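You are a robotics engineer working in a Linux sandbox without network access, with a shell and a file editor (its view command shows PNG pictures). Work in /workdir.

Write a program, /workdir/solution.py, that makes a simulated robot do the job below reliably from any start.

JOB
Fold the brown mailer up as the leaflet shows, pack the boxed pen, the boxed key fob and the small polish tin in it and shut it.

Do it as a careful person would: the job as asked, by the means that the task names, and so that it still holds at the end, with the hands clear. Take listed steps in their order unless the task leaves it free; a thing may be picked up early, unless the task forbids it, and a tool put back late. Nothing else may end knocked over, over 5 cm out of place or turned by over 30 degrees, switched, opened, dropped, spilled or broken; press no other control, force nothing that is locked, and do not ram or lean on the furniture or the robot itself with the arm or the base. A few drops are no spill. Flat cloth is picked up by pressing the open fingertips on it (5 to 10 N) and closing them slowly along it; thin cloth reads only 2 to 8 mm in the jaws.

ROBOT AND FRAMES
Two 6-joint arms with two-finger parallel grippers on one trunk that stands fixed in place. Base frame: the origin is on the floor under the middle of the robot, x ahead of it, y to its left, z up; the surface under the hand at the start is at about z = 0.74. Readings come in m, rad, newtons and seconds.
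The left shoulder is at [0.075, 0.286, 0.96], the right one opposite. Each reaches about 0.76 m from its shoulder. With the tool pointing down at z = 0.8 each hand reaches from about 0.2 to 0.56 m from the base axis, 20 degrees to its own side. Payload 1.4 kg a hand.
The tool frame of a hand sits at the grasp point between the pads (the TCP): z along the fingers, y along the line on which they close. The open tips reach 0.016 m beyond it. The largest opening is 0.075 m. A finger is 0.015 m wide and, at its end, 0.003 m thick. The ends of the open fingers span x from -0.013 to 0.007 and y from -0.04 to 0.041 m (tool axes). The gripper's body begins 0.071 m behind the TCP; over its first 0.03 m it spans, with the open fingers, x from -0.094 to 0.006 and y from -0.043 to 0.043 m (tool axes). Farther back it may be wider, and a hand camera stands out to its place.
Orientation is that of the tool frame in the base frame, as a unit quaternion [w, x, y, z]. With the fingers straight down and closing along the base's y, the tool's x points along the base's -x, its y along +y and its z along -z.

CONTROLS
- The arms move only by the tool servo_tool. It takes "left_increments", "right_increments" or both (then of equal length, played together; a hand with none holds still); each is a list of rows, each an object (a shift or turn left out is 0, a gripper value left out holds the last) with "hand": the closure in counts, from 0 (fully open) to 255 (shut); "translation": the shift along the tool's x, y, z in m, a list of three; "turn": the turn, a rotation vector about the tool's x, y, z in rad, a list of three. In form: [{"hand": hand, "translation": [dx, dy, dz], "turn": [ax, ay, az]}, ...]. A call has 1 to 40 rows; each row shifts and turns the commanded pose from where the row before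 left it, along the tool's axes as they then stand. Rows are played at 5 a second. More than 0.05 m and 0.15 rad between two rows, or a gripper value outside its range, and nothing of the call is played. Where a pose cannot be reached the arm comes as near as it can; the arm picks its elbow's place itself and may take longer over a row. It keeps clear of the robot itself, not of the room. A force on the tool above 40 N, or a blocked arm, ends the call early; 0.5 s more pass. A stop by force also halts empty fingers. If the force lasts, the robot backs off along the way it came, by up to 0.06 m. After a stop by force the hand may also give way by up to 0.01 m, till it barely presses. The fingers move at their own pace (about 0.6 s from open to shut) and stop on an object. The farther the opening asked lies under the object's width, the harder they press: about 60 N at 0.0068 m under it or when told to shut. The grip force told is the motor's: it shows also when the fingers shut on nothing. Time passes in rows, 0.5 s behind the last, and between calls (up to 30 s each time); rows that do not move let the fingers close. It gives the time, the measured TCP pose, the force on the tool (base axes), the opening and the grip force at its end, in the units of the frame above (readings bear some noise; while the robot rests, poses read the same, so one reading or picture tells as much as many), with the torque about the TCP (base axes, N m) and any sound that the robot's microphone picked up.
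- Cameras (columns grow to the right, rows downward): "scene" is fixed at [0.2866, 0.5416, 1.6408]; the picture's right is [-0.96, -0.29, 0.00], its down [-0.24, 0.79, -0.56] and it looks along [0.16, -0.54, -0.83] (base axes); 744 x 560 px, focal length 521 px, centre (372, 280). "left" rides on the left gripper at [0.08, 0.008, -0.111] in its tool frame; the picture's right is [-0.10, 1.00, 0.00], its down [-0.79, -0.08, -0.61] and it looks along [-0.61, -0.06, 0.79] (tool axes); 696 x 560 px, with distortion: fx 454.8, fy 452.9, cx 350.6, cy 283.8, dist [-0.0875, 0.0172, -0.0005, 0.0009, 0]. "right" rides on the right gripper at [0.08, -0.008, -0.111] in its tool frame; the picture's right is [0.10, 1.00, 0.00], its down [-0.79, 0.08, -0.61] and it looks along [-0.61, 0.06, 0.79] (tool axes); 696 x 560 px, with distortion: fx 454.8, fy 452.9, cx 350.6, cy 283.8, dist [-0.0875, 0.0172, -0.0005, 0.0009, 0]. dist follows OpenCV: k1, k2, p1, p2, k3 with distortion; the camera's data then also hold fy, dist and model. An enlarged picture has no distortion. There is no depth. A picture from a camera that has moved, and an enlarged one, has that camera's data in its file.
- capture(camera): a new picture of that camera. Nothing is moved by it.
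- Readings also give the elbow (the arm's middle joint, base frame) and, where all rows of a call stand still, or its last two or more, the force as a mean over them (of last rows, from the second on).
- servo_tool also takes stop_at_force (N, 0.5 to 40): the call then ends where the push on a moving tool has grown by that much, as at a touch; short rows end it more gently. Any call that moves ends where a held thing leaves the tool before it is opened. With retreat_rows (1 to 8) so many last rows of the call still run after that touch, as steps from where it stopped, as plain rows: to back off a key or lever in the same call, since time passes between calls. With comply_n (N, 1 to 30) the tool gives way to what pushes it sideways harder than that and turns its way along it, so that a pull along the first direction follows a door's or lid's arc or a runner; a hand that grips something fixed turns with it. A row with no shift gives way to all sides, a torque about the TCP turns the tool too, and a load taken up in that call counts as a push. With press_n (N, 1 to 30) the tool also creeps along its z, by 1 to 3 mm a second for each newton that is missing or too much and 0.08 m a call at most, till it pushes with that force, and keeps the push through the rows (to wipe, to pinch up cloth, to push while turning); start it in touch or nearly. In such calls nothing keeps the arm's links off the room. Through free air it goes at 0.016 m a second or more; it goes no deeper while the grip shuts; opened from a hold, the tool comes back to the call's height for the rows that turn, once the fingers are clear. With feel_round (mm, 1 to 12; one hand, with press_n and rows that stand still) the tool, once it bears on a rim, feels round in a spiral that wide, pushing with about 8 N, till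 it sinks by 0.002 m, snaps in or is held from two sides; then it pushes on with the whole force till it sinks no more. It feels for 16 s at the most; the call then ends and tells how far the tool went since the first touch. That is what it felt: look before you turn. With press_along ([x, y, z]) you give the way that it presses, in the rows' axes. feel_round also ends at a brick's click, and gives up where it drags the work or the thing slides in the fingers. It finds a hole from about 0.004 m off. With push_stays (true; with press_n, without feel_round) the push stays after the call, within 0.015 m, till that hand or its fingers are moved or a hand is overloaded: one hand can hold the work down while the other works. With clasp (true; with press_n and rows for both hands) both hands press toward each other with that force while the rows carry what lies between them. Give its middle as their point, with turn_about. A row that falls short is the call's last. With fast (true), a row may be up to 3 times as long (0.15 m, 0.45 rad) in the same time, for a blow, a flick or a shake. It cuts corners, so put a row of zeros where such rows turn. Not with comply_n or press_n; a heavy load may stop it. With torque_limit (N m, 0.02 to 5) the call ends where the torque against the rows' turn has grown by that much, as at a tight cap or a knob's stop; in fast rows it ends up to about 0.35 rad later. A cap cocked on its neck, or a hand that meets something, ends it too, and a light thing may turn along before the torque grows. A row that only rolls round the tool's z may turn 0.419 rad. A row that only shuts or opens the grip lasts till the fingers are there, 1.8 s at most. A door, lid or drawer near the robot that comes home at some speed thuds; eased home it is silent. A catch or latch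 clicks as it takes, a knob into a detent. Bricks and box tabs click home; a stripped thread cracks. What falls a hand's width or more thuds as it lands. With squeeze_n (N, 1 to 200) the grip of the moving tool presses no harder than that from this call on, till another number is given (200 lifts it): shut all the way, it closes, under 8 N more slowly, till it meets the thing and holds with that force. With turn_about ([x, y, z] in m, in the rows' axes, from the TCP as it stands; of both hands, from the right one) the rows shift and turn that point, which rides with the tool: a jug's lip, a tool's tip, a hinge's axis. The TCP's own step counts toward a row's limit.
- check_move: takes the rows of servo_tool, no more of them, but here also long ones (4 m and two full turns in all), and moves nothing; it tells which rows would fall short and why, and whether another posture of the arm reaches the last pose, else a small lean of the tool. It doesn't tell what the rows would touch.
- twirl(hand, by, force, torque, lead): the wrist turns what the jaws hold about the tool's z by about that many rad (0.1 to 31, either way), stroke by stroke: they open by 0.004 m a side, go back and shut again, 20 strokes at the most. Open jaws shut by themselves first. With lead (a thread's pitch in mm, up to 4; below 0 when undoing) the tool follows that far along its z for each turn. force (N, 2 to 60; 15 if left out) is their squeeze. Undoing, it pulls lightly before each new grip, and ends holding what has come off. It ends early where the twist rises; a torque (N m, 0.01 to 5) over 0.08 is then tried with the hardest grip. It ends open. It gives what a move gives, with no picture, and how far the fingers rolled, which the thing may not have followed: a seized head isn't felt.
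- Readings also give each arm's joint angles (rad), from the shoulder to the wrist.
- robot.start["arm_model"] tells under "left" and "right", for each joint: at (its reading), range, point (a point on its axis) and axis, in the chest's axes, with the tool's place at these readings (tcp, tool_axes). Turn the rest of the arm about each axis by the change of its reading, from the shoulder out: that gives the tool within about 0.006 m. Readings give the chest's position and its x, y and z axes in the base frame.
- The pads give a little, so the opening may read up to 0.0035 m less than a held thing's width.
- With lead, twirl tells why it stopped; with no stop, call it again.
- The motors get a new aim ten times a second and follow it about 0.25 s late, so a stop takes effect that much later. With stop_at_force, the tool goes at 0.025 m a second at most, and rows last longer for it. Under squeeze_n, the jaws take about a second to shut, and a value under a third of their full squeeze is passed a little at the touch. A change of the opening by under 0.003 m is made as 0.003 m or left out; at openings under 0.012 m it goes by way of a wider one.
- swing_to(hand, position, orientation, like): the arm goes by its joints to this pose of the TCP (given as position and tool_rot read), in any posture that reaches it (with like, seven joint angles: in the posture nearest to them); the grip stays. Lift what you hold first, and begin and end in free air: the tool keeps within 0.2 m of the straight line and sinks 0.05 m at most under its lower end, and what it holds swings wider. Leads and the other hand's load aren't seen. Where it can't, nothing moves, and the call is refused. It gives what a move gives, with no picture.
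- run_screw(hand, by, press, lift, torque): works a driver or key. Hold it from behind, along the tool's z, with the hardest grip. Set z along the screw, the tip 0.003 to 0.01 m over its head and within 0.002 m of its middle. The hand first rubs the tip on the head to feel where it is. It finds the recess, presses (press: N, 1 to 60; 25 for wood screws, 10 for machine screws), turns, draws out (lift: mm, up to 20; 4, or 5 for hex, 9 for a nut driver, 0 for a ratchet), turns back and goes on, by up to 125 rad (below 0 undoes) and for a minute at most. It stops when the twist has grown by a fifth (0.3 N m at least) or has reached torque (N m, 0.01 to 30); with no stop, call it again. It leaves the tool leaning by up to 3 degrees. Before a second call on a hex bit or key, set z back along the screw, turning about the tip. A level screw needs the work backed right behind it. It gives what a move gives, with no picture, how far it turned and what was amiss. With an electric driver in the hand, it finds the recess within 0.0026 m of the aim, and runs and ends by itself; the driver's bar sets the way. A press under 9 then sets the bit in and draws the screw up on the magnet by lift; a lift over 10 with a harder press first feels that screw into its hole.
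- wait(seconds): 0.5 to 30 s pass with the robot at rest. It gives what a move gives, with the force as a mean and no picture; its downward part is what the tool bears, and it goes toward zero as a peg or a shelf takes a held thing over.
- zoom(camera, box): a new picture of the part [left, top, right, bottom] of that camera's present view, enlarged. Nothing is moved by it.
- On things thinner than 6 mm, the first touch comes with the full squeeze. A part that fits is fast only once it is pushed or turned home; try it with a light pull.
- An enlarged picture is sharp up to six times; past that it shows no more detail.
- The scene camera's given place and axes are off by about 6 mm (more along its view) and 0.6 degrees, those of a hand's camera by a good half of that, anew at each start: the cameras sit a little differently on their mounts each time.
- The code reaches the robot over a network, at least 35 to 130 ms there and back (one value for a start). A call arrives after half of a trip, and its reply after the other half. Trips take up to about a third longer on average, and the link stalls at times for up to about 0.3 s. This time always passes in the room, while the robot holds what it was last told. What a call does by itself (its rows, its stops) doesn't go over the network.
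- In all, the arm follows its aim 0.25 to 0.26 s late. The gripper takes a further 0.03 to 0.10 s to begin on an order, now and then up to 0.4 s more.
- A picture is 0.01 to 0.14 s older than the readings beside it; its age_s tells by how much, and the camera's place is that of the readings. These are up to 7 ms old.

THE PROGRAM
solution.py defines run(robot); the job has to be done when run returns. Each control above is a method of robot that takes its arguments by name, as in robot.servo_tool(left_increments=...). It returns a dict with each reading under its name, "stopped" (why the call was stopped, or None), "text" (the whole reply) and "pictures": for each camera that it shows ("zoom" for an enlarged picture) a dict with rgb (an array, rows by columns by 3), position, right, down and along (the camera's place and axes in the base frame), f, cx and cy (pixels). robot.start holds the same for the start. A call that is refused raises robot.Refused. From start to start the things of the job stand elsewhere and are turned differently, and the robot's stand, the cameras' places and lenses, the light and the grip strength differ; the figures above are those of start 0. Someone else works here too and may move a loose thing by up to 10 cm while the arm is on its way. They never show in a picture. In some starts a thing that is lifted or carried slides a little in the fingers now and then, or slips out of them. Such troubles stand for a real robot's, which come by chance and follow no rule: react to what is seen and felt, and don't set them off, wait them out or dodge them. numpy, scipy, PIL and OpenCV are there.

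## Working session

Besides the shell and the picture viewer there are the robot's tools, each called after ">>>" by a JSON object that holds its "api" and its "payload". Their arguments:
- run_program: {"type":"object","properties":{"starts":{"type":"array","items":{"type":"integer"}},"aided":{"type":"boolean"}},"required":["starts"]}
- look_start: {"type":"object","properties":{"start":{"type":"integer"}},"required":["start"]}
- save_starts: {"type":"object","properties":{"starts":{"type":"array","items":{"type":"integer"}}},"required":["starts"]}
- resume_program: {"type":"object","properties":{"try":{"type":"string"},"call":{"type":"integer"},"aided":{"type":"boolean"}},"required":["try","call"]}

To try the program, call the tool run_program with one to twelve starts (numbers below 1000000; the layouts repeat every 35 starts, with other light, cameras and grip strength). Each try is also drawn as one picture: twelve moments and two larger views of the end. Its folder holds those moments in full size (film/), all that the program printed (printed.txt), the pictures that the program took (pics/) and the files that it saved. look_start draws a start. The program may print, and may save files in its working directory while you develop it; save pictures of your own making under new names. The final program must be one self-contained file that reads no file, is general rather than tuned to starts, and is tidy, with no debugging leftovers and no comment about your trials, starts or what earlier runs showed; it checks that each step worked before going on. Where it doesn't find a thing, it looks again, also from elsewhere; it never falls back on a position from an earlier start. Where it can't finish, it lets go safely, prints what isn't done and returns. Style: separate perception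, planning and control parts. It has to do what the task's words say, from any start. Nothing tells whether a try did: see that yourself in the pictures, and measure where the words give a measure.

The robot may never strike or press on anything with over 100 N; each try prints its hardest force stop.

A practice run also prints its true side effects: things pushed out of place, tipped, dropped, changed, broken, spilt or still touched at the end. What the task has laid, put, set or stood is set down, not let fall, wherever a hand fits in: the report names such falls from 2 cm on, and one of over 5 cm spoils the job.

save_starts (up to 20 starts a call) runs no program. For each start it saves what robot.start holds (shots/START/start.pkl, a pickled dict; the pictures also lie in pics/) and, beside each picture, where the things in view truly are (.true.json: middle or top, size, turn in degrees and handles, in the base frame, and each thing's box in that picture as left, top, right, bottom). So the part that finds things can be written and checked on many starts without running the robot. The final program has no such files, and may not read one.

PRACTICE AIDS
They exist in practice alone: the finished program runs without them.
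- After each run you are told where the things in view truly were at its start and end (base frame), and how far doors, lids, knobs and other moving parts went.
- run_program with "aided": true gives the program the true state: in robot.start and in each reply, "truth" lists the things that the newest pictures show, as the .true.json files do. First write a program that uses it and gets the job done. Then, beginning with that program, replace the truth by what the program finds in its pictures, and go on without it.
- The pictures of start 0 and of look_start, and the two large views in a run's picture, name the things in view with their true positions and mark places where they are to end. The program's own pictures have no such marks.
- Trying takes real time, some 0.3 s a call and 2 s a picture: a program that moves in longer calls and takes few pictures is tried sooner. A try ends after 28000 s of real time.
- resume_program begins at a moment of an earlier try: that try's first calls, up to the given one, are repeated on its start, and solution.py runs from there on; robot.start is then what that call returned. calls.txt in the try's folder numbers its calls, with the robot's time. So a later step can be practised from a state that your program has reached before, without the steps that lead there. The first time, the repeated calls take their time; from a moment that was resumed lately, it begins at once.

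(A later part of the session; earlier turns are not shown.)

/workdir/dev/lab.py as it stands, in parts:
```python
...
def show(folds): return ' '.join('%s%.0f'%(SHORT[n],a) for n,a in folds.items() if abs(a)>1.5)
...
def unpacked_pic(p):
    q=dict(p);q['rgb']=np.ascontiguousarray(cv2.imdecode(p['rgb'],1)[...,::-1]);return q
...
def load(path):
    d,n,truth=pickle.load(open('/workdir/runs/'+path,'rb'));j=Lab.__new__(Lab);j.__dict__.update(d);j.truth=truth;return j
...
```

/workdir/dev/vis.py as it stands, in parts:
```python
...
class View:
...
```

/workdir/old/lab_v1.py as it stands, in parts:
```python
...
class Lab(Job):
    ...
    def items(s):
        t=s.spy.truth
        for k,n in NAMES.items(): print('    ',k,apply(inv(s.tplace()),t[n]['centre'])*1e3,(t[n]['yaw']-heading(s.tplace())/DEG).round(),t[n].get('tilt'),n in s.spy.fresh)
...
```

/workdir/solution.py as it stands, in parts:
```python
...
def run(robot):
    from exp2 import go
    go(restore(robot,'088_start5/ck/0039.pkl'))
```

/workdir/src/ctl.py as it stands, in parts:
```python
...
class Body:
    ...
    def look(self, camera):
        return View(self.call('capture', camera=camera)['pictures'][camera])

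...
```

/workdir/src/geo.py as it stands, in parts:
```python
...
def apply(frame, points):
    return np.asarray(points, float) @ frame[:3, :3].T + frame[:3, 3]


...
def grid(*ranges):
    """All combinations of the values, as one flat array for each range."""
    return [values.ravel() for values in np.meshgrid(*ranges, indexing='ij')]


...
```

```bash
cd /workdir; cat dev/lab.py dev/vis.py snap.sh dev/dry.py
```

```text
import os;os.environ['OMP_NUM_THREADS']=os.environ['OPENBLAS_NUM_THREADS']='1'
import sys,pickle,traceback,functools,time
HERE=os.path.dirname(os.path.dirname(os.path.abspath(__file__)));sys.path.insert(0,HERE+'/src');sys.path.insert(0,HERE+'/dev')
from job import *
cv2.setNumThreads(1)
np.set_printoptions(precision=1,suppress=True,linewidth=220)
SHORT={n:''.join(w[0] for w in n.split()).upper()+('g' if 'wing' in n else '') for n in PANELS}
NAMES={'pen':'boxed pen','fob':'boxed key fob','tin':'small polish tin'}
JOBS=[];MID={n:np.r_[(p.outline.max(0)+p.outline.min(0))/2,CARD/2] for n,p in PANELS.items()}
def show(folds): return ' '.join('%s%.0f'%(SHORT[n],a) for n,a in folds.items() if abs(a)>1.5)
def xyz(P): return '(%.3f %.3f %.1f)'%(*P[:2,3],heading(P)/DEG)
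class Spy:
    "counts calls and keeps the truth and the last pictures"
    def __init__(s,robot,n=0,truth=None):
        s.robot=robot;s.n=n;s.truth=truth or {};s.start=robot.start;s.Refused=robot.Refused;s.fresh=set();s.pics={};s.note(robot.start)
    def note(s,r):
        s.clock=r.get('clock',s.__dict__.get('clock',0))
        for t in r.get('truth') or []: k=t['name'].replace('brown mailer ','');s.truth[k]=t;s.fresh.add(k)
    def __getattr__(s,name):
        def f(**kw):
            if name not in('capture','zoom'): s.fresh=set()
            s.n+=1;r=getattr(s.robot,name)(**kw);s.note(r);s.last=r
            if name in('capture','zoom'): s.pics[kw['camera']]=r['pictures']['zoom' if name=='zoom' else kw['camera']]
            big={h:int(np.linalg.norm(r[h+'_force'])) for h in HANDS if h+'_force' in r and np.linalg.norm(r[h+'_force'])>30}
            if big: print('   FORCE',s.n,big)
            if r.get('heard'): print('   SOUND',s.n,r.get('heard'))
            for k,v in r.items():
                if v and ('out of reach' in k or k=='stopped'): print('   !!',s.n,k,str(v)[:200])
            return r
        return f
def packed_pic(p):
    q=dict(p);q['rgb']=cv2.imencode('.jpg',np.ascontiguousarray(p['rgb'][...,::-1]),[cv2.IMWRITE_JPEG_QUALITY,98,cv2.IMWRITE_JPEG_SAMPLING_FACTOR,cv2.IMWRITE_JPEG_SAMPLING_FACTOR_444])[1];return q
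def unpacked_pic(p):
    q=dict(p);q['rgb']=np.ascontiguousarray(cv2.imdecode(p['rgb'],1)[...,::-1]);return q
class Lab(Job):
    D=np.eye(4);k=0;looks=0
    @property
    def spy(s): return s.body.robot
    def true_state(s):
        "place and folds from the truth, in the true frame"
        t=s.spy.truth;fresh=[n for n in PANELS if n in s.spy.fresh];m=t['brown mailer']
        F={n:t[n]['now'] if n in fresh else s.world.folds[n] for n in PANELS}
        hid=[n for n in PANELS if n not in fresh and n!='floor' and set(fresh)&set(carried(n))];x0=np.r_[m['centre'][:2],((m['yaw']+90+180)%360-180)*DEG,[F[n] for n in hid]]
        def f(x):
            fr=panel_frames({**F,**dict(zip(hid,x[3:]))});P=on_table(*x[:3])
            return np.r_[np.ravel([apply(P@fr[n],MID[n])-t[n]['centre'] for n in fresh])*1e3,(x[3:]-x0[3:])*.02,(x[:3]-x0[:3])*[2e3,2e3,150]*(1 if 'brown mailer' in s.spy.fresh else .01)]
        x=least_squares(f,x0).x
        return on_table(*x[:3]),{**F,**dict(zip(hid,x[3:]))},fresh
    def true_things(s):
        t=s.spy.truth;T={k:s.D@pose(rot(Z,t[n]['yaw']*DEG),np.array(t[n]['centre'])-[0,0,.008]) for k,n in NAMES.items() if n in s.spy.fresh}
        if 'order board' in s.spy.fresh: b=t['order board'];T['board']=s.D@on_table(*b['centre'][:2],b['yaw']*DEG)
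        return T
    def note(s,tag,move=None):
        e=''
        if move is not None:
            a=s.arms[move.hand];e=s.world.place[:3,:3].T@(apply(a.tool,Z*TIP)-apply(a.goal,Z*TIP))*1e3
            e='%s F%s k%.1f'%(e,s.world.place[:3,:3].T@a.felt(),getattr(move,'stiffer',0));t=s.spy.truth
            e+=' '+show({n:t[n]['now'] for n in PANELS if n in s.spy.fresh and (n in carried(getattr(move,'name',0) if getattr(move,'name',0) in PANELS else 'lid') or n in('front wall','back wall'))})
        print(' ',tag,s.spy.n,'%.0fs'%s.spy.clock,e)
    def record(s,tag,*cams):
        r=dict(tag=tag,n=s.spy.n,pics={c:packed_pic(s.spy.pics[c]) for c in cams},prior=(s.world.place,dict(s.world.folds),{k:v.frame for k,v in s.world.things.items()}),
               arms={h:dict(joints=a.joints,motors=a.motors,slack=a.slack,tool=a.tool,mount=a.mount,width=a.width,opening=a.opening,spheres=arm_spheres(a.chain,a.joints,a.width)) for h,a in s.arms.items()},D=s.D,scene_fix=s.__dict__.get('scene_fix'))
        if s.spy.truth:
            P,F,fresh=s.true_state();r.update(place=s.D@P,folds=F,fresh=fresh,things=s.true_things(),truth={k:s.spy.truth[k] for k in s.spy.fresh})
        os.makedirs('looks',exist_ok=True);s.looks+=1;pickle.dump(r,open('looks/%04d_%s.pkl'%(s.spy.n,tag),'wb'));return r
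    def scene_zoom(s,points):
        p=s.scene.px(apply(inv(s.scene.T),points));c=(p.min(0)+p.max(0))/2;r=max(np.ptp(p,axis=0)/[1.33,1])/2+45
        return s.body.zoom('scene',np.clip([c[0]-r*1.33,c[1]-r,c[0]+r*1.33,c[1]+r],0,[s.scene.w,s.scene.h]*2))
    def adopt(s,r):
        w=s.world;w.place,w.folds=r['place'],dict(r['folds'])
        for k,T in r['things'].items(): w.things[k]=Slab.block(T,*BOARD) if k=='board' else Slab.item(k,T)
    def watch(s):
        g=s.__dict__.get('goal','');side='left' if 'left' in g else 'right'
        if ' ear' in g: return [g[12:],'back wall','front wall']
        if 'back wall' in g: return ['back wall','lid','left lid wing','left back ear']
        if 'front wall' in g: return ['front wall']
        if 'wall' in g: return carried(side+' outer wall')+['back wall','front wall']
        return ['lid','tuck flap','left lid wing','right lid wing'] if g else []
    def achieve(s,step): s.goal=step.goal;super().achieve(step)
    def observe(s):
        w=s.world;pts=apply(w.place,rim_of(w.folds,.07));s.go_to_lookouts({h:pts for h in HANDS});prior=dict(w.folds);P=w.place
        s.spy.fresh=set()
        for h in HANDS: s.body.look(h)
        s.scene_zoom(pts);keep=s.spy.pics['scene'];fr=w.frames()
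        for _ in range(3):
            hid=[n for n in PANELS if n not in s.spy.fresh and n!='floor' and n not in s.__dict__.setdefault('asked',[]) and n in s.watch()]
            if not hid: break
            c=apply(fr[hid[0]],MID[hid[0]]);s.asked.append(hid[0]);p=s.scene.px(apply(inv(s.scene.T),c))
            with suppress(Trouble): s.body.zoom('scene',np.clip([p[0]-30,p[1]-24,p[0]+30,p[1]+24],0,[s.scene.w,s.scene.h]*2))
        s.asked=[];s.spy.pics['scene']=keep
        r=s.record('look','scene',*HANDS);s.adopt(r)
        print('LOOK',s.spy.n,'%.0fs'%s.spy.clock,xyz(w.place),'d%.0f'%(1e3*gap(P,w.place)[0]),show(w.folds),'hid:',' '.join(SHORT[n] for n in PANELS if n not in r['fresh'] and n!='floor'),'| real %.0f cpu %.0f'%(time.time()-T0,time.process_time()))
        s.save('%04d'%s.spy.n,False)
    def confirm(s,hand,item=None):
        w=s.world;s.spy.fresh=set();s.body.look(hand)
        s.scene_zoom(apply(w.things[item].frame,np.array([(-.1,-.1,0),(.1,.1,0),(-.1,.1,0),(.1,-.1,0)])) if item else apply(w.place,rim_of(w.folds,.07)))
        r=s.record('confirm','scene',hand)
        d=gap(r['things'].get(item,w.things[item].frame),w.things[item].frame)[0] if item else max(gap(r['place']@shift(Y*y),w.place@shift(Y*y))[0] for y in(-.1,.1))
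        if d>.008: raise Trouble('moved by %.3f'%d)
    def begin(s):
        JOBS.append(s);w=s.world
        s.scene=v=View(s.spy.start['pictures']['scene']);w.place=find_blank(v)[0];s.scene_eye=v.T[:3,3]
        w.things['leaflet']=backdrop(w)
        for h in HANDS: s.park(h)
        s.spy.fresh=set();v=s.body.look('scene');s.record('start','scene');w.place=find_blank(v)[0]
        v=s.scene_zoom(outline_of(w));C,_,rms,n,share=fit_flat(v,inv(w.place)@v.T,True,sig=(.008,.012))
        seen=v.T@inv(C);w.place=on_table(*seen[:2,3],heading(seen));s.scene_fix=w.place@C@inv(v.T)
        s.D=w.place@inv(s.true_state()[0]);r=s.record('flat','scene');s.adopt(r)
        print('BLANK',xyz(w.place),'true',xyz(inv(s.D)@w.place),'z %.4f'%seen[2,3],rms,n,share,list(w.things))
        if 'board' not in w.things:
            from layouts import board_from
            w.things['board']=board_from(w.things)
        w.things['leaflet']=backdrop(w);w.table_edge=max(outline_of(w)[:,0].min(),STAND_FRONT)
        for h in HANDS: s.calibrate(h)
        s.observe()
    def work(s):
        for k,step in enumerate(s.steps()):
            if k>=s.k: s.k=k;s.achieve(step)
        for h in HANDS: s.park(h)
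        print('DONE')
    def save(s,name,say=True):
        spy=s.spy;s.body.robot=None;os.makedirs('ck',exist_ok=True);d={k:v for k,v in s.__dict__.items() if k!='scene'}
        d['scene']=View.__new__(View);d['scene'].__dict__.update({k:getattr(s.scene,k) for k in('T','f','c','w','h')})
        pickle.dump((d,spy.n,spy.truth),open(f'ck/{name}.pkl','wb'));s.body.robot=spy
        if say: print('CK',name,spy.n)
    def tell(s,goal,score,*moves):
        print('PLAN',goal,'%.2f'%score)
        for m in moves:
            if not hasattr(m,'turn'): print('   ',type(m).__name__,m.hand,{k:np.round(getattr(m,k),3).tolist() for k in m.varied if np.size(getattr(m,k))<4});continue
            R=m.turn if isinstance(m,Clamp) else s.world.place[:3,:3].T@m.turn
            print('   ',type(m).__name__,m.hand,'%.0f'%getattr(m,'end',0),'z',R[:,2]*10,'x',R[:,0]*10,'spot',m.spot*1e3,'f%.2f'%np.linalg.norm(getattr(m,'follow',0)))
T0=time.time()
def restore(robot,path,cls=Lab):
    d,n,truth=pickle.load(open('/workdir/runs/'+path,'rb'));j=cls.__new__(cls);j.__dict__.update(d);j.body.robot=Spy(robot,n,truth);JOBS.append(j);return j
def quiet(f):
    @functools.wraps(f)
    def g(robot):
        global T0
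        out=sys.stdout;sys.stdout=open('log.txt','w',buffering=1);T0=time.time();print(os.getcwd(),time.ctime())
        try: f(robot)
        except Exception as e:
            print(''.join(traceback.format_exception(e)[-4:])[-900:]);out.write('EXC '+repr(e)[:200]+'\n')
            for j in JOBS[-1:]: j.save('fail')
        finally: print('real %.0f cpu %.0f'%(time.time()-T0,time.process_time()));sys.stdout=out
    return g
def load(path):
    d,n,truth=pickle.load(open('/workdir/runs/'+path,'rb'));j=Lab.__new__(Lab);j.__dict__.update(d);j.truth=truth;return j
def why(move,n=3,others=None):
    "the limiting item of the best candidates"
    h=move.hand;st=move.stations();ch=st[0].world.chains[h];sol=[ch.solve(s.tools) for s in st];mg=np.min([m for q,m in sol],0)
    me=rate(h,st,others);print('cands',len(mg),'reachable',(mg>.05).sum(),'ok',(me>GOOD_ENOUGH).sum())
    for k in np.argsort(-np.where(mg>.05,2+me,mg))[:n]:
        items=[]
        for i,s in enumerate(st):
            sp=s.spheres(h,k);touch,reach=s.contact+((),.02)[len(s.contact):]
            D={name:sl.distance(sp)-RADII for name,sl in s.world.slabs().items()};D['table']=sp[:,2]-TABLE-RADII;D['stand']=STAND.distance(sp)-RADII+(DEPTHS<-.5)
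            for name,d in D.items():
                if name in touch: d=np.where(DEPTHS>TIP-reach,d+1,d)
                items.append((d.min(),i,name,DEPTHS[d.argmin()]))
        R=st[-1].world.place[:3,:3].T@st[0].tools[k][:3,:3];w=min(items)
        print('  merit %.2f margin %.2f z'%(me[k],mg[k]),R[:,2]*10,'x',R[:,0]*10,'%.4f st%d %s depth %.3f'%w)
import numpy as np,cv2
from kin import *
from model import *
FLAT_P,FLAT_N=flat_edges()
class View:
    def __init__(s,pic):
        s.T=pose(np.linalg.svd(np.c_[pic['right'],pic['down'],pic['along']])[0]@np.linalg.svd(np.c_[pic['right'],pic['down'],pic['along']])[2],pic['position'])
        s.f=np.array([pic['f'],pic.get('fy',pic['f'])]);s.c=np.array([pic['cx'],pic['cy']])-.5
        rgb=np.ascontiguousarray(pic['rgb'])
        s.valid=np.ones(rgb.shape[:2],np.uint8)
        if pic.get('dist') is not None and np.any(pic['dist']):
            K=np.array([[s.f[0],0,s.c[0]],[0,s.f[1],s.c[1]],[0,0,1]])
            rgb=cv2.undistort(rgb,K,np.asarray(pic['dist'],float))
        s.rgb=rgb;s.h,s.w=rgb.shape[:2]
        x=cv2.GaussianBlur(rgb.astype(np.float32),(0,0),.8);s.x=x
        s.F=x[...,0]-x[...,2]
        g=cv2.GaussianBlur(x,(0,0),1.2)
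        dark=((g.max(2)<110)&(g[...,0]-g[...,2]<.16*g.max(2)+4)).astype(np.uint8)
        s.dark=cv2.morphologyEx(dark,cv2.MORPH_OPEN,np.ones((9,9),np.uint8))
        s.hidden=cv2.dilate(s.dark,np.ones((11,11),np.uint8))
        s.hidden[:3]=s.hidden[-3:]=1;s.hidden[:,:3]=s.hidden[:,-3:]=1
    def px(s,Pc): return Pc[...,:2]/np.maximum(Pc[...,2:],1e-3)*s.f+s.c
    def at(s,img,p,border=0):
        p=np.asarray(p,np.float32);sh=p.shape[:-1]
        if p.ndim==2: p=p[None]
        o=cv2.remap(img,p[...,0].copy(),p[...,1].copy(),cv2.INTER_LINEAR,borderMode=cv2.BORDER_CONSTANT,borderValue=border)
        return o.reshape(sh+img.shape[2:])
def small(x): return pose(rot(x[3:6]),x[:3])
def fit_flat(v,C,coarse=True,ranges=(14,9,6,4,3,3),sig=(.012,.08)):
    """C: camera pose in the blank's frame; returns the refined pose, information, rms, count"""
    C0=C.copy()
    if coarse:
        Fb=cv2.GaussianBlur(np.where(v.dark>0,0,v.F).astype(np.float32),(0,0),4);ok=1-cv2.dilate(v.dark,np.ones((21,21),np.uint8))
        gx=np.clip(cv2.Sobel(Fb,cv2.CV_32F,1,0)/8,-5,5)*ok;gy=np.clip(cv2.Sobel(Fb,cv2.CV_32F,0,1)/8,-5,5)*ok
        best=(-1e9,C)
        sh=np.arange(-72,73,4);S=np.stack(np.meshgrid(sh,sh),-1).reshape(-1,1,2)
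        for roll in np.radians([-6,-4,-2,0,2,4,6]):
            Cr=C0@pose(rz(roll));Pc=app(inv(Cr),FLAT_P);p=v.px(Pc);n=v.px(app(inv(Cr),FLAT_P+FLAT_N*1e-3))-p
            k=(Pc[:,2]>.03)&(p[:,0]>-40)&(p[:,0]<v.w+40)&(p[:,1]>-40)&(p[:,1]<v.h+40)
            p=p[k];n=n[k]/np.linalg.norm(n[k],axis=1)[:,None]
            sc=-(v.at(gx,p+S)*n[:,0]+v.at(gy,p+S)*n[:,1]).sum(1);i=sc.argmax()
            if sc[i]>best[0]: best=(sc[i],Cr@pose(rot([S[i,0,1]/v.f[1],-S[i,0,0]/v.f[0],0])))
        C=best[1]
    W0=np.diag([1/sig[0]**2]*3+[1/sig[1]**2]*3)
    tang=np.c_[-FLAT_N[:,1],FLAT_N[:,0],FLAT_N[:,2]]
    for rg in ranges:
        Pc=app(inv(C),FLAT_P);p=v.px(Pc);t=v.px(app(inv(C),FLAT_P+tang*1e-3))-p
        n=np.c_[t[:,1],-t[:,0]];n/=np.linalg.norm(n,axis=1)[:,None]+1e-9
        n*=np.sign(((v.px(app(inv(C),FLAT_P+FLAT_N*1e-3))-p)*n).sum(1))[:,None]
        k=(Pc[:,2]>.03)&(v.at(v.hidden,p,1)==0)
        if k.sum()<12: return C,np.zeros((6,6)),9,0,0
        Pc=Pc[k];p=p[k];n=n[k]
        d=np.arange(-rg-1,rg+1.01,.5);q=p[:,None]+d[None,:,None]*n[:,None]
        f=v.at(v.F,q);g=(f[:,:-4]-f[:,4:])*(v.at(v.hidden,q,1)[:,2:-2]==0);d=d[2:-2]
        i=np.clip((g*np.exp(-.5*(d/(rg*1.2))**2)).argmax(1),1,len(d)-2);r=np.arange(len(i))
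        a,b,c=g[r,i-1],g[r,i],g[r,i+1];off=d[i]+.5*np.clip(.5*(a-c)/np.minimum(a-2*b+c,-1e-6),-1,1)
        good=b>8
        z=Pc[:,2];J3=np.c_[n[:,0]*v.f[0]/z,n[:,1]*v.f[1]/z,-(n[:,0]*v.f[0]*Pc[:,0]+n[:,1]*v.f[1]*Pc[:,1])/z**2]
        J=np.c_[-J3,np.cross(J3,Pc)]
        D=inv(C0)@C;x0=np.r_[D[:3,3],rotvec(D[:3,:3])];x=np.zeros(6)
        for it in range(6):
            e=off-J@x;w=good/(1+(e/max(rg/4,.7))**2)**2/max(rg/3,1)**2/2
            Hh=J.T@(J*w[:,None]);x=np.linalg.solve(Hh+W0,J.T@(w*off)-W0@x0)
        C=C@small(x)
    e=off-J@x;inl=good&(np.abs(e)<1.5)
    return C,Hh,float(np.sqrt(np.mean(e[inl]**2))) if inl.any() else 9,int(inl.sum()),inl.mean()
def draw_flat(v,C):
    im=v.rgb.copy();Pc=app(inv(C),FLAT_P)
    for p in v.px(Pc[Pc[:,2]>.02]): cv2.circle(im,tuple(int(round(a*8)) for a in np.clip(p,-9e3,9e3)),10,(0,255,255),-1,cv2.LINE_AA,3)
    return im
def mount(h):
    g=1 if h=='left' else -1
    z=unit([-.6092,-.0595*g,.7908]);x=unit([-.0975*g,.9952,0])
    return pose(frame(z,x=x),[.0805,.0078*g,-.111])
APEX=np.array([.0068,.0388,.0145])
def find_tips(views,h):
    """pixel places of the two open fingertips"""
    v=views[0];g=np.mean([w.x.max(2) for w in views],0);out=[]
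    for s in(-1,1):
        p=v.px(app(inv(mount(h)),APEX*[1,s,1])).round().astype(int)
        roi=g[p[1]-40:p[1]+110,p[0]-70:p[0]+70]
        body=np.median(roi[120:145,70+s*30-5:70+s*30+5]);bg=np.median(roi[:12])
        if bg<body*1.4: return None
        m=(roi<(body+bg)/2).astype(np.uint8);m=cv2.morphologyEx(m,cv2.MORPH_OPEN,np.ones((3,3),np.uint8))
        n,lab=cv2.connectedComponents(m);k=lab[135,70+s*30]
        if k==0: return None
        m=lab==k;top=np.nonzero(m.any(1))[0][0]
        if top<3: return None
        x0=int(np.nonzero(m[top:top+3])[1].mean())
        if not 12<x0<128: return None
        sub=roi[top-3:top+6,x0-11:x0+12];bg=np.median(roi[max(top-7,0):top-2,x0-11:x0+12]);body=roi[top+5:top+9,x0-3:x0+4].min()
        a=np.clip((bg-sub)/(bg-body)*1.3-.15,0,1);wd=a.sum(1)
        cum=np.r_[0,np.cumsum(wd)];y=np.interp(12,cum,np.arange(len(cum)))-.5-2.3
        if not 25<cum[-1]<90: return None
        r=int(round(y+2));x=(a[max(r-1,0):r+2].sum(0)*np.arange(23)).sum()/a[max(r-1,0):r+2].sum()
        out.append([p[0]-70+x0-11+x,p[1]-40+top-3+y])
    return np.array(out)
def fit_mount(v,tips,h):
    X=mount(h);P=APEX*[[1,-1,1],[1,1,1]];sg=np.r_[[.003]*3,[.005]*3];x=np.zeros(6)
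    f=lambda x:(v.px(app(inv(X@small(x*sg)),P))-tips).ravel()/.5
    for _ in range(3):
        e=f(x);J=np.array([(f(x+1e-3*d)-e)/1e-3 for d in np.eye(6)]).T
        x=x-np.linalg.solve(J.T@J+np.eye(6),J.T@e+x)
    return X@small(x*sg)
def plane_pose(x,y,yaw): return pose(rz(yaw),[x,y,TABLE])
def find_blank(v,C=None):
    """search the table top for the flat blank; returns its pose"""
    C=v.T if C is None else C
    s=.005;X,Y=np.meshgrid(np.arange(-.15,1.05,s),np.arange(-.55,.95,s),indexing='ij')
    p=v.px(app(inv(C),np.stack([X,Y,0*X+TABLE+TH],-1)))
    x=v.at(cv2.GaussianBlur(v.x,(0,0),1.),p);c=(x[...,0]-x[...,2])/(x.sum(2)+30)
    ok=(x.sum(2)>120)
    n=150;best=(-1e9,)
    gx=np.clip(cv2.Sobel(c,cv2.CV_32F,0,1),-.2,.2);gy=np.clip(cv2.Sobel(c,cv2.CV_32F,1,0),-.2,.2)
    ok=cv2.erode(ok.astype(np.uint8),np.ones((3,3)));gx=cv2.GaussianBlur(gx*ok,(0,0),1);gy=cv2.GaussianBlur(gy*ok,(0,0),1)
    for a in np.radians(np.arange(-90,91,2.)):
        R=rz(a);P=np.round(FLAT_P@R.T/s).astype(int)+n//2;N=FLAT_N@R.T
        tx=np.zeros((n,n),np.float32);ty=tx.copy();np.add.at(tx,(P[:,0],P[:,1]),-N[:,0]);np.add.at(ty,(P[:,0],P[:,1]),-N[:,1])
        sc=cv2.matchTemplate(gx,tx,cv2.TM_CCORR)+cv2.matchTemplate(gy,ty,cv2.TM_CCORR);i,j=np.unravel_index(sc.argmax(),sc.shape)
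        if sc[i,j]>best[0]: best=(sc[i,j],plane_pose(X[i+n//2,0],Y[0,j+n//2],a))
    return best[1],best[0]
#!/bin/bash
# usage: snap.sh 'body of run'
d=/workdir/snap/$(date +%d%H%M%S); mkdir -p $d; cp -r /workdir/src /workdir/dev $d/
printf "import sys; sys.path.insert(0,'$d/dev')\nfrom lab import *\n@quiet\ndef run(robot):\n%s\n" "$1" > /workdir/solution.py; python3 -c "import sys;sys.path.insert(0,'/workdir');import solution" && echo ok $d
"plans the whole job on saved layouts with an ideal robot"
import sys,os,json;sys.path.insert(0,'/workdir/dev')
from lab import *
from layouts import layout_world
class R:
    Refused=KeyError
def send(s,aims,widths=(),**o):
    s.robot.n+=1;s.robot.clock+=.5+.2*len(next(iter(aims.values())));s.clicks+=1
    for h in aims:
        a=s.arms[h];a.motors=a.chain.solve(a.goal)[0]
        if h in dict(widths): a.opening=a.width=dict(widths)[h][-1]
        m=min(a.chain.solve(a.goal)[1],1)
        if m<0: print('UNREACH',h,m)
Body.send=send;Arm.tool=property(lambda s:s.__dict__.get('goal',s.reading))
class Dry(Lab):
    def note(s,tag,move=None):
        if move is None: print(tag)
    def confirm(s,*a): pass
    def take(s,m):
        p=Body.pinch
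        def pinch(b,h,*a): p(b,h,*a);b.arms[h].width=b.arms[h].opening=ITEMS[m.name][0]
        Body.pinch=pinch;super().take(m);Body.pinch=p
    def observe(s):
        w=s.world;F=w.folds;goal=s.goal
        if 'lift the back' in goal: F.update({'back wall':5 if F['back wall']<20 else 29,'lid':0 if F['back wall']<20 else 6,'left lid wing':0})
        if 'lift the front' in goal and F['front wall']>3: F['front wall']=11
        if 'fold up the back' in goal and F['back wall']>60: F.update({'back wall':78,'lid':9,'left lid wing':0})
        if 'front wall' in goal and F['front wall']>72: F['front wall']=78
        if ' ear' in goal:
            for e,a in(('back',71),('front',77)):
                if max(F[f'{h} {e} ear'] for h in HANDS)>50: F[f'{e} wall']=a
        for h in HANDS:
            if f'fold up the {h}' in goal and 1<F[f'{h} outer wall']<15: F.update({f'{h} outer wall':0,f'{h} wall top':16,f'{h} inner wall':0})
        if 'roll' in goal and any(is_locked(h,w) for h in HANDS): F.update({'back wall':88,'front wall':88})
        pts=apply(w.place,rim_of(w.folds,.07));s.go_to_lookouts({h:pts for h in HANDS})
        print('LOOK %.0fs'%s.spy.clock,xyz(w.place),show(F),'cpu %.0f'%time.process_time(),*[(a.goal@a.mount)[:3,3]*100 for a in s.arms.values()])
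def go(n):
    sys.stdout=open(f'/tmp/dry{n}.txt','w',buffering=1)
    r=R();r.start=pickle.load(open(f'/workdir/shots/{n}/start.pkl','rb'));j=Dry(r);j.body.robot=Spy(r);w=layout_world(n)
    j.world.__dict__.update({k:v for k,v in w.__dict__.items() if k!='chains'});j.scene_eye=np.array(r.start['pictures']['scene']['position'])
    try:
        for h in HANDS: j.park(h)
        j.goal='';j.observe();j.work()
    except Exception as e: print(''.join(traceback.format_exception(e)[-3:])[-700:])
if __name__=='__main__':
    from multiprocessing import Pool
    with Pool(2,maxtasksperchild=1) as p: p.map(go,[int(a) for a in sys.argv[1:]],1)
```

```bash
cd /workdir; ls runs/08[678]_start*/looks | wc -l; for d in runs/08[6789]_start* runs/090*; do echo $d $(ls $d/looks/*look.pkl 2>/dev/null | wc -l) $(ls $d/looks/*confirm.pkl 2>/dev/null| wc -l); done; cat dev/mont.py; python3 - <<'E'
import cv2,numpy as np
ims=[]
for n in range(20):
    im=cv2.imread(f'/workdir/shots/{n}/pics/000_scene.png')
    im=cv2.resize(im,(372,280),interpolation=cv2.INTER_AREA);cv2.putText(im,str(n),(5,20),0,.7,(0,255,255),2);ims.append(im)
cv2.imwrite('/tmp/m.png',np.vstack([np.hstack(ims[i:i+5]) for i in range(0,20,5)]))
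E
```

```text
524
runs/086_start0 8 10
runs/086_start17 9 8
runs/086_start9 2 2
runs/087_start0 30 31
runs/087_start15 10 11
runs/087_start17 8 7
runs/087_start2 8 7
runs/087_start5 8 7
runs/087_start9 32 33
runs/088_start11 5 5
runs/088_start15 4 4
runs/088_start19 5 5
runs/088_start2 4 3
runs/088_start5 4 3
runs/089_start2 0 1
runs/090_start5 0 1
import sys,glob
from PIL import Image,ImageDraw
# usage: mont.py out cols width files...
out,cols,w=sys.argv[1],int(sys.argv[2]),int(sys.argv[3]); fs=sys.argv[4:]
ims=[Image.open(f).convert('RGB') for f in fs]; h=int(w*ims[0].size[1]/ims[0].size[0])
W=Image.new('RGB',(cols*w,((len(ims)+cols-1)//cols)*h))
for k,i in enumerate(ims):
    i=i.resize((w,h),Image.LANCZOS); ImageDraw.Draw(i).text((3,3),fs[k].split('/')[-1][:-4],fill=(255,255,0)); W.paste(i,((k%cols)*w,(k//cols)*h))
W.save(out)
```

View /tmp/m.png

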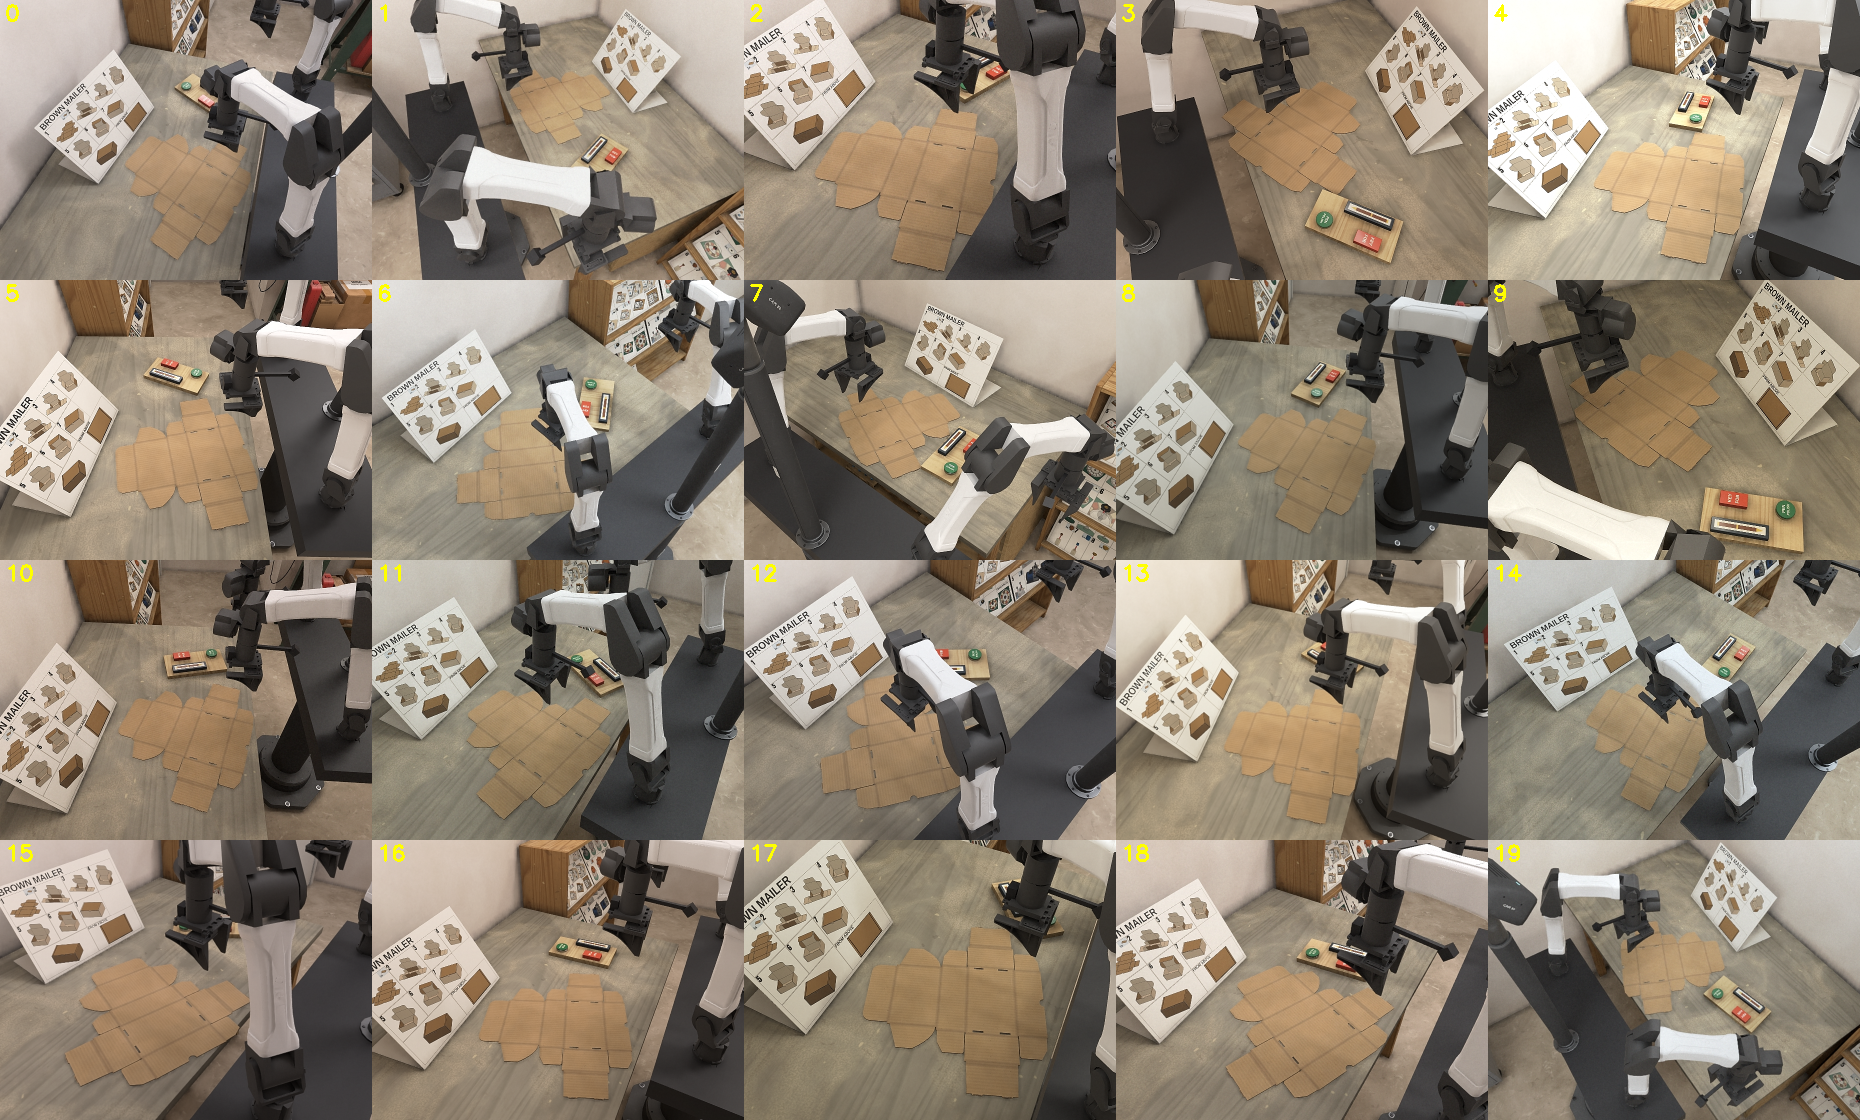

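```bash
cd /workdir; cat > /tmp/v.py <<'E'
import sys,glob;sys.path.insert(0,'/workdir/dev')
from lab import *
rows=[]
for run,ks in(('087_start0',(6,14,22)),('087_start9',(25,31))):
    fs=sorted(glob.glob(f'/workdir/runs/{run}/looks/*look.pkl'))
    for k in ks:
        r=pickle.load(open(fs[k],'rb'));print(fs[k][-14:],show(r['folds']),[ (c,unpacked_pic(p)['rgb'].shape,round(p['f'])) for c,p in r['pics'].items()])
        rows.append(np.hstack([cv2.resize(unpacked_pic(r['pics'][c])['rgb'],(560,440),interpolation=cv2.INTER_AREA) for c in('scene','left','right')]))
cv2.imwrite('/tmp/m.png',np.vstack(rows[:4])[...,::-1])
E
python3 /tmp/v.py
```

```text
/0204_look.pkl BW33 L-53 [('scene', (560, 744, 3), 817), ('left', (560, 696, 3), 455), ('right', (560, 696, 3), 455)]
/0431_look.pkl FW72 BW69 L10 LFE-7 LBE85 RFE77 RBE76 [('scene', (560, 744, 3), 797), ('left', (560, 696, 3), 455), ('right', (560, 696, 3), 455)]
/0621_look.pkl FW76 BW68 L10 LFE79 LBE60 LOW11 RFE80 RBE78 ROW45 RWT16 [('scene', (560, 744, 3), 789), ('left', (560, 696, 3), 455), ('right', (560, 696, 3), 455)]
/0671_look.pkl FW78 BW53 L10 LFE87 LBE76 LWT4 RFE82 RBE48 ROW44 RWT12 [('scene', (560, 744, 3), 1289), ('left', (560, 696, 3), 455), ('right', (560, 696, 3), 455)]
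/0895_look.pkl FW79 BW65 L8 LFE87 LBE76 LOW45 LWT12 LIW3 RFE67 RBE67 ROW12 RWT20 RIW78 [('scene', (560, 744, 3), 1301), ('left', (560, 696, 3), 455), ('right', (560, 696, 3), 455)]
```

View /tmp/m.png

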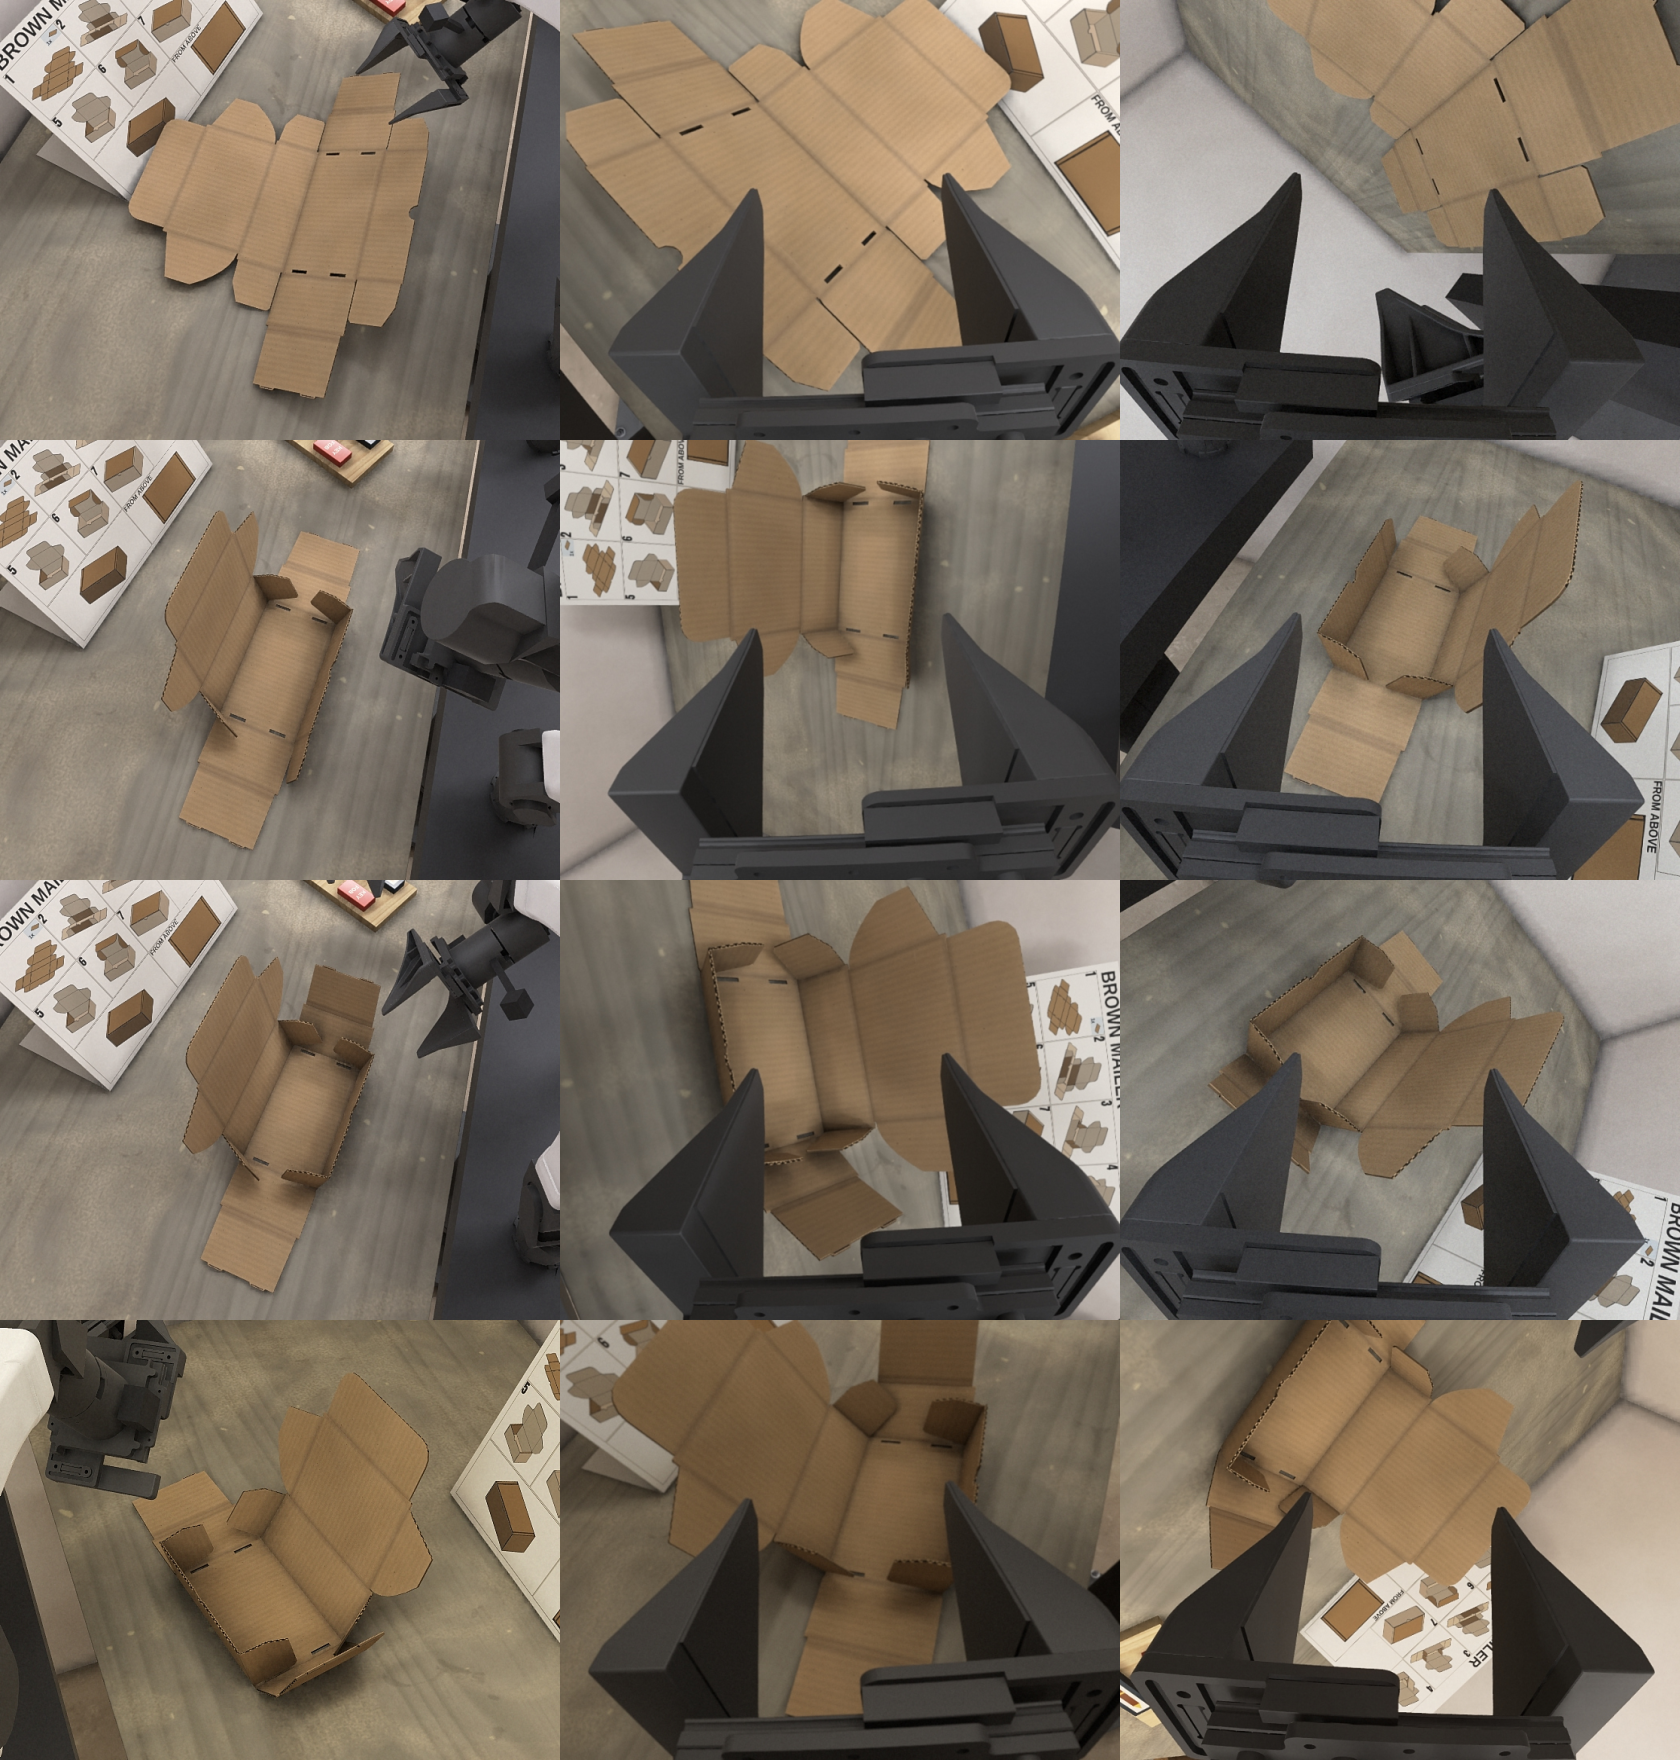

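```bash
cd /workdir; cat dev/layouts.py | head -30; cat > /tmp/c.py <<'E'
import sys,glob;sys.path.insert(0,'/workdir/dev')
from lab import *
np.set_printoptions(precision=2)
def uv(x): x=np.log(x+6);return np.stack([x[...,0]-x[...,1],x[...,1]-x[...,2],x[...,1]],-1)
for run in('087_start0','087_start9','087_start15','087_start17','087_start2','087_start5','088_start11','088_start19'):
    fs=sorted(glob.glob(f'/workdir/runs/{run}/looks/*look.pkl'));S={}
    for f in fs:
        r=pickle.load(open(f,'rb'))
        for c in r['pics']:
            v=View(unpacked_pic(r['pics'][c]));C=r['scene_fix']@v.T if c=='scene' else r['arms'][c]['tool']@r['arms'][c]['mount']
            def col(P):
                p=v.px(apply(inv(C),P));k=(v.at(v.hidden,p,1)==0);return uv(v.at(v.x,p)[k])
            g=np.c_[(*grid(np.linspace(-.04,.04,8),np.linspace(-.08,.08,8)),np.zeros(64))]
            a=col(apply(r['place'],g));b=col(apply(r['place'],np.r_[g*.5+[.12,.23,0],g*.5+[.12,-.22,0]]))
            if len(a)>20 and len(b)>20: S.setdefault(c,[]).append(np.r_[np.median(a,0),np.median(b,0)])
    for c,a in S.items(): a=np.array(a);print(run[4:],c,len(a),np.median(a,0),'sd',a.std(0))
E
python3 /tmp/c.py
```

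```text
import sys,json,glob
from lab import *
def layout(n):
    t={}
    for f in glob.glob(f'/workdir/shots/{n}/pics/*.true.json'):
        d=json.load(open(f));d=d if isinstance(d,list) else d.get('things',d)
        for e in d: t[e['name']]=e
    return t
NAMES={'pen':'boxed pen','fob':'boxed key fob','tin':'small polish tin'}
def true_things(t):
    T={k:Slab.item(k,pose(rot(Z,t[n]['yaw']*DEG),np.array(t[n]['centre'])-[0,0,.008])) for k,n in NAMES.items() if n in t}
    return T
def board_from(things):
    ref=layout(17);R=true_things(ref);b=ref['order board'];k='pen' if 'pen' in things else 'fob';D=things[k].frame@inv(R[k].frame)
    return Slab.block(D@on_table(*b['centre'][:2],b['yaw']*DEG),*BOARD)
def layout_world(n):
    t=layout(n);m=t['brown mailer'];w=World();w.place=on_table(*m['centre'][:2],(m['yaw']+90)*DEG);w.things=true_things(t)
    R=true_things(layout(17));D=w.things['pen'].frame@inv(R['pen'].frame)
    w.things['board']=board_from(w.things)
    if 'tin' not in w.things: w.things['tin']=Slab.item('tin',D@R['tin'].frame)
    w.things['leaflet']=backdrop(w);w.table_edge=outline_of(w)[:,0].min();return w
if __name__=='__main__':
  for n in range(23):
    t=layout(n);m=t['brown mailer'];b=t.get('order board')
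    w=World();w.place=on_table(*m['centre'][:2],(m['yaw']+90)*DEG)
    s='%2d m %.2f %.2f %3d far %.2f'%(n,*m['centre'][:2],m['yaw']+90,outline_of(w)[:,0].max())
    if b:
        C=apply(on_table(*b['centre'][:2],b['yaw']*DEG),[(x,y,0) for x in(-.065,.065) for y in(-.125,.125)]);k=C[:,1].argmax()
        s+='  board %.2f %.2f %4d  x %.2f..%.2f  leftmost %.2f %.2f'%(*b['centre'][:2],b['yaw'],C[:,0].min(),C[:,0].max(),*C[k,:2])
    print(s)
start0 scene 30 [0.19 0.26 4.91 0.06 0.09 4.91] sd [0.   0.   0.05 0.   0.   0.03]
start0 left 30 [0.19 0.27 4.89 0.06 0.1  4.9 ] sd [0.   0.01 0.08 0.05 0.05 0.15]
start0 right 30 [0.16 0.24 4.92 0.04 0.08 4.85] sd [0.   0.01 0.06 0.04 0.04 0.07]
start9 scene 32 [0.23 0.4  4.8  0.09 0.22 4.86] sd [0.01 0.01 0.06 0.   0.   0.03]
start9 left 32 [0.24 0.37 4.58 0.1  0.18 4.6 ] sd [0.   0.01 0.08 0.   0.01 0.08]
start9 right 29 [0.23 0.34 4.95 0.1  0.17 4.93] sd [0.   0.01 0.08 0.03 0.03 0.21]
start15 scene 10 [0.22 0.28 4.89 0.1  0.12 4.82] sd [0.   0.   0.02 0.   0.   0.01]
start15 left 10 [0.17 0.23 4.94 0.04 0.08 4.83] sd [0.   0.   0.05 0.   0.   0.07]
start15 right 10 [0.21 0.27 4.86 0.08 0.11 4.82] sd [0.   0.   0.04 0.   0.   0.03]
start17 scene 8 [0.2  0.35 4.86 0.08 0.18 4.9 ] sd [0.   0.   0.01 0.   0.   0.01]
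start17 left 8 [0.17 0.34 4.93 0.05 0.19 4.97] sd [0.   0.   0.05 0.   0.   0.04]
start17 right 8 [0.22 0.36 4.93 0.1  0.21 4.92] sd [0.   0.   0.04 0.   0.   0.04]
start2 scene 8 [0.21 0.29 4.95 0.09 0.13 4.94] sd [0.   0.   0.02 0.   0.   0.03]
start2 left 8 [0.24 0.34 4.92 0.12 0.18 4.93] sd [0.   0.   0.06 0.   0.   0.05]
start2 right 8 [0.19 0.3  4.88 0.07 0.15 4.74] sd [0.   0.   0.06 0.01 0.01 0.12]
start5 scene 8 [0.21 0.3  5.04 0.08 0.14 4.98] sd [0.   0.   0.03 0.   0.   0.  ]
start5 left 8 [0.19 0.28 5.2  0.08 0.13 5.13] sd [0.01 0.   0.06 0.   0.   0.05]
start5 right 8 [0.22 0.32 5.07 0.1  0.16 4.97] sd [0.   0.   0.04 0.   0.   0.05]
start11 scene 5 [0.17 0.29 4.93 0.04 0.14 4.94] sd [0.   0.   0.02 0.   0.   0.03]
start11 right 5 [0.21 0.31 4.84 0.08 0.16 4.81] sd [0.   0.   0.07 0.   0.   0.07]
start11 left 4 [0.17 0.28 4.99 0.05 0.13 5.  ] sd [0.   0.   0.02 0.   0.   0.01]
start19 scene 5 [0.18 0.29 4.95 0.05 0.13 4.91] sd [0.   0.   0.   0.   0.   0.01]
start19 left 5 [0.21 0.32 5.04 0.09 0.16 5.04] sd [0.   0.   0.05 0.   0.   0.03]
start19 right 5 [0.18 0.27 5.11 0.05 0.11 5.03] sd [0.   0.   0.06 0.   0.   0.07]
```

```bash
cd /workdir; cat > /tmp/c2.py <<'E'
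import sys,glob;sys.path.insert(0,'/workdir/dev')
from lab import *
np.set_printoptions(precision=2)
rows=[]
for run,k,c,t in(('087_start9',31,'left',(.24,.37)),('087_start0',22,'scene',(.19,.26)),('087_start9',-1,'start',(.23,.4))):
    fs=sorted(glob.glob(f'/workdir/runs/{run}/looks/*{"start" if c=="start" else "look"}.pkl'));r=pickle.load(open(fs[k],'rb'))
    v=View(unpacked_pic(r['pics']['scene' if c=='start' else c]));x=np.log(v.x+6);u=x[...,0]-x[...,1]-t[0];w=x[...,1]-x[...,2]-t[1]
    b=(u*.125+w*.16)/.0412;o=(-u*.16+w*.125)/.0412
    ch=np.dstack([x[...,1],b*.35]);gx=cv2.Sobel(ch,5,1,0)/8;gy=cv2.Sobel(ch,5,0,1)/8;E=np.sqrt(cv2.GaussianBlur((gx**2+gy**2).sum(2),(0,0),1.))
    g=lambda a:cv2.applyColorMap(np.clip(a*255,0,255).astype(np.uint8),cv2.COLORMAP_TURBO)
    rows.append(np.hstack([cv2.resize(i,(500,390),interpolation=cv2.INTER_AREA) for i in(v.rgb[...,::-1],g(b/4+.5),g(o/2+.5),g(E/.1))]))
cv2.imwrite('/tmp/m.png',np.vstack(rows))
E
python3 /tmp/c2.py
```

```text
(no output)
```

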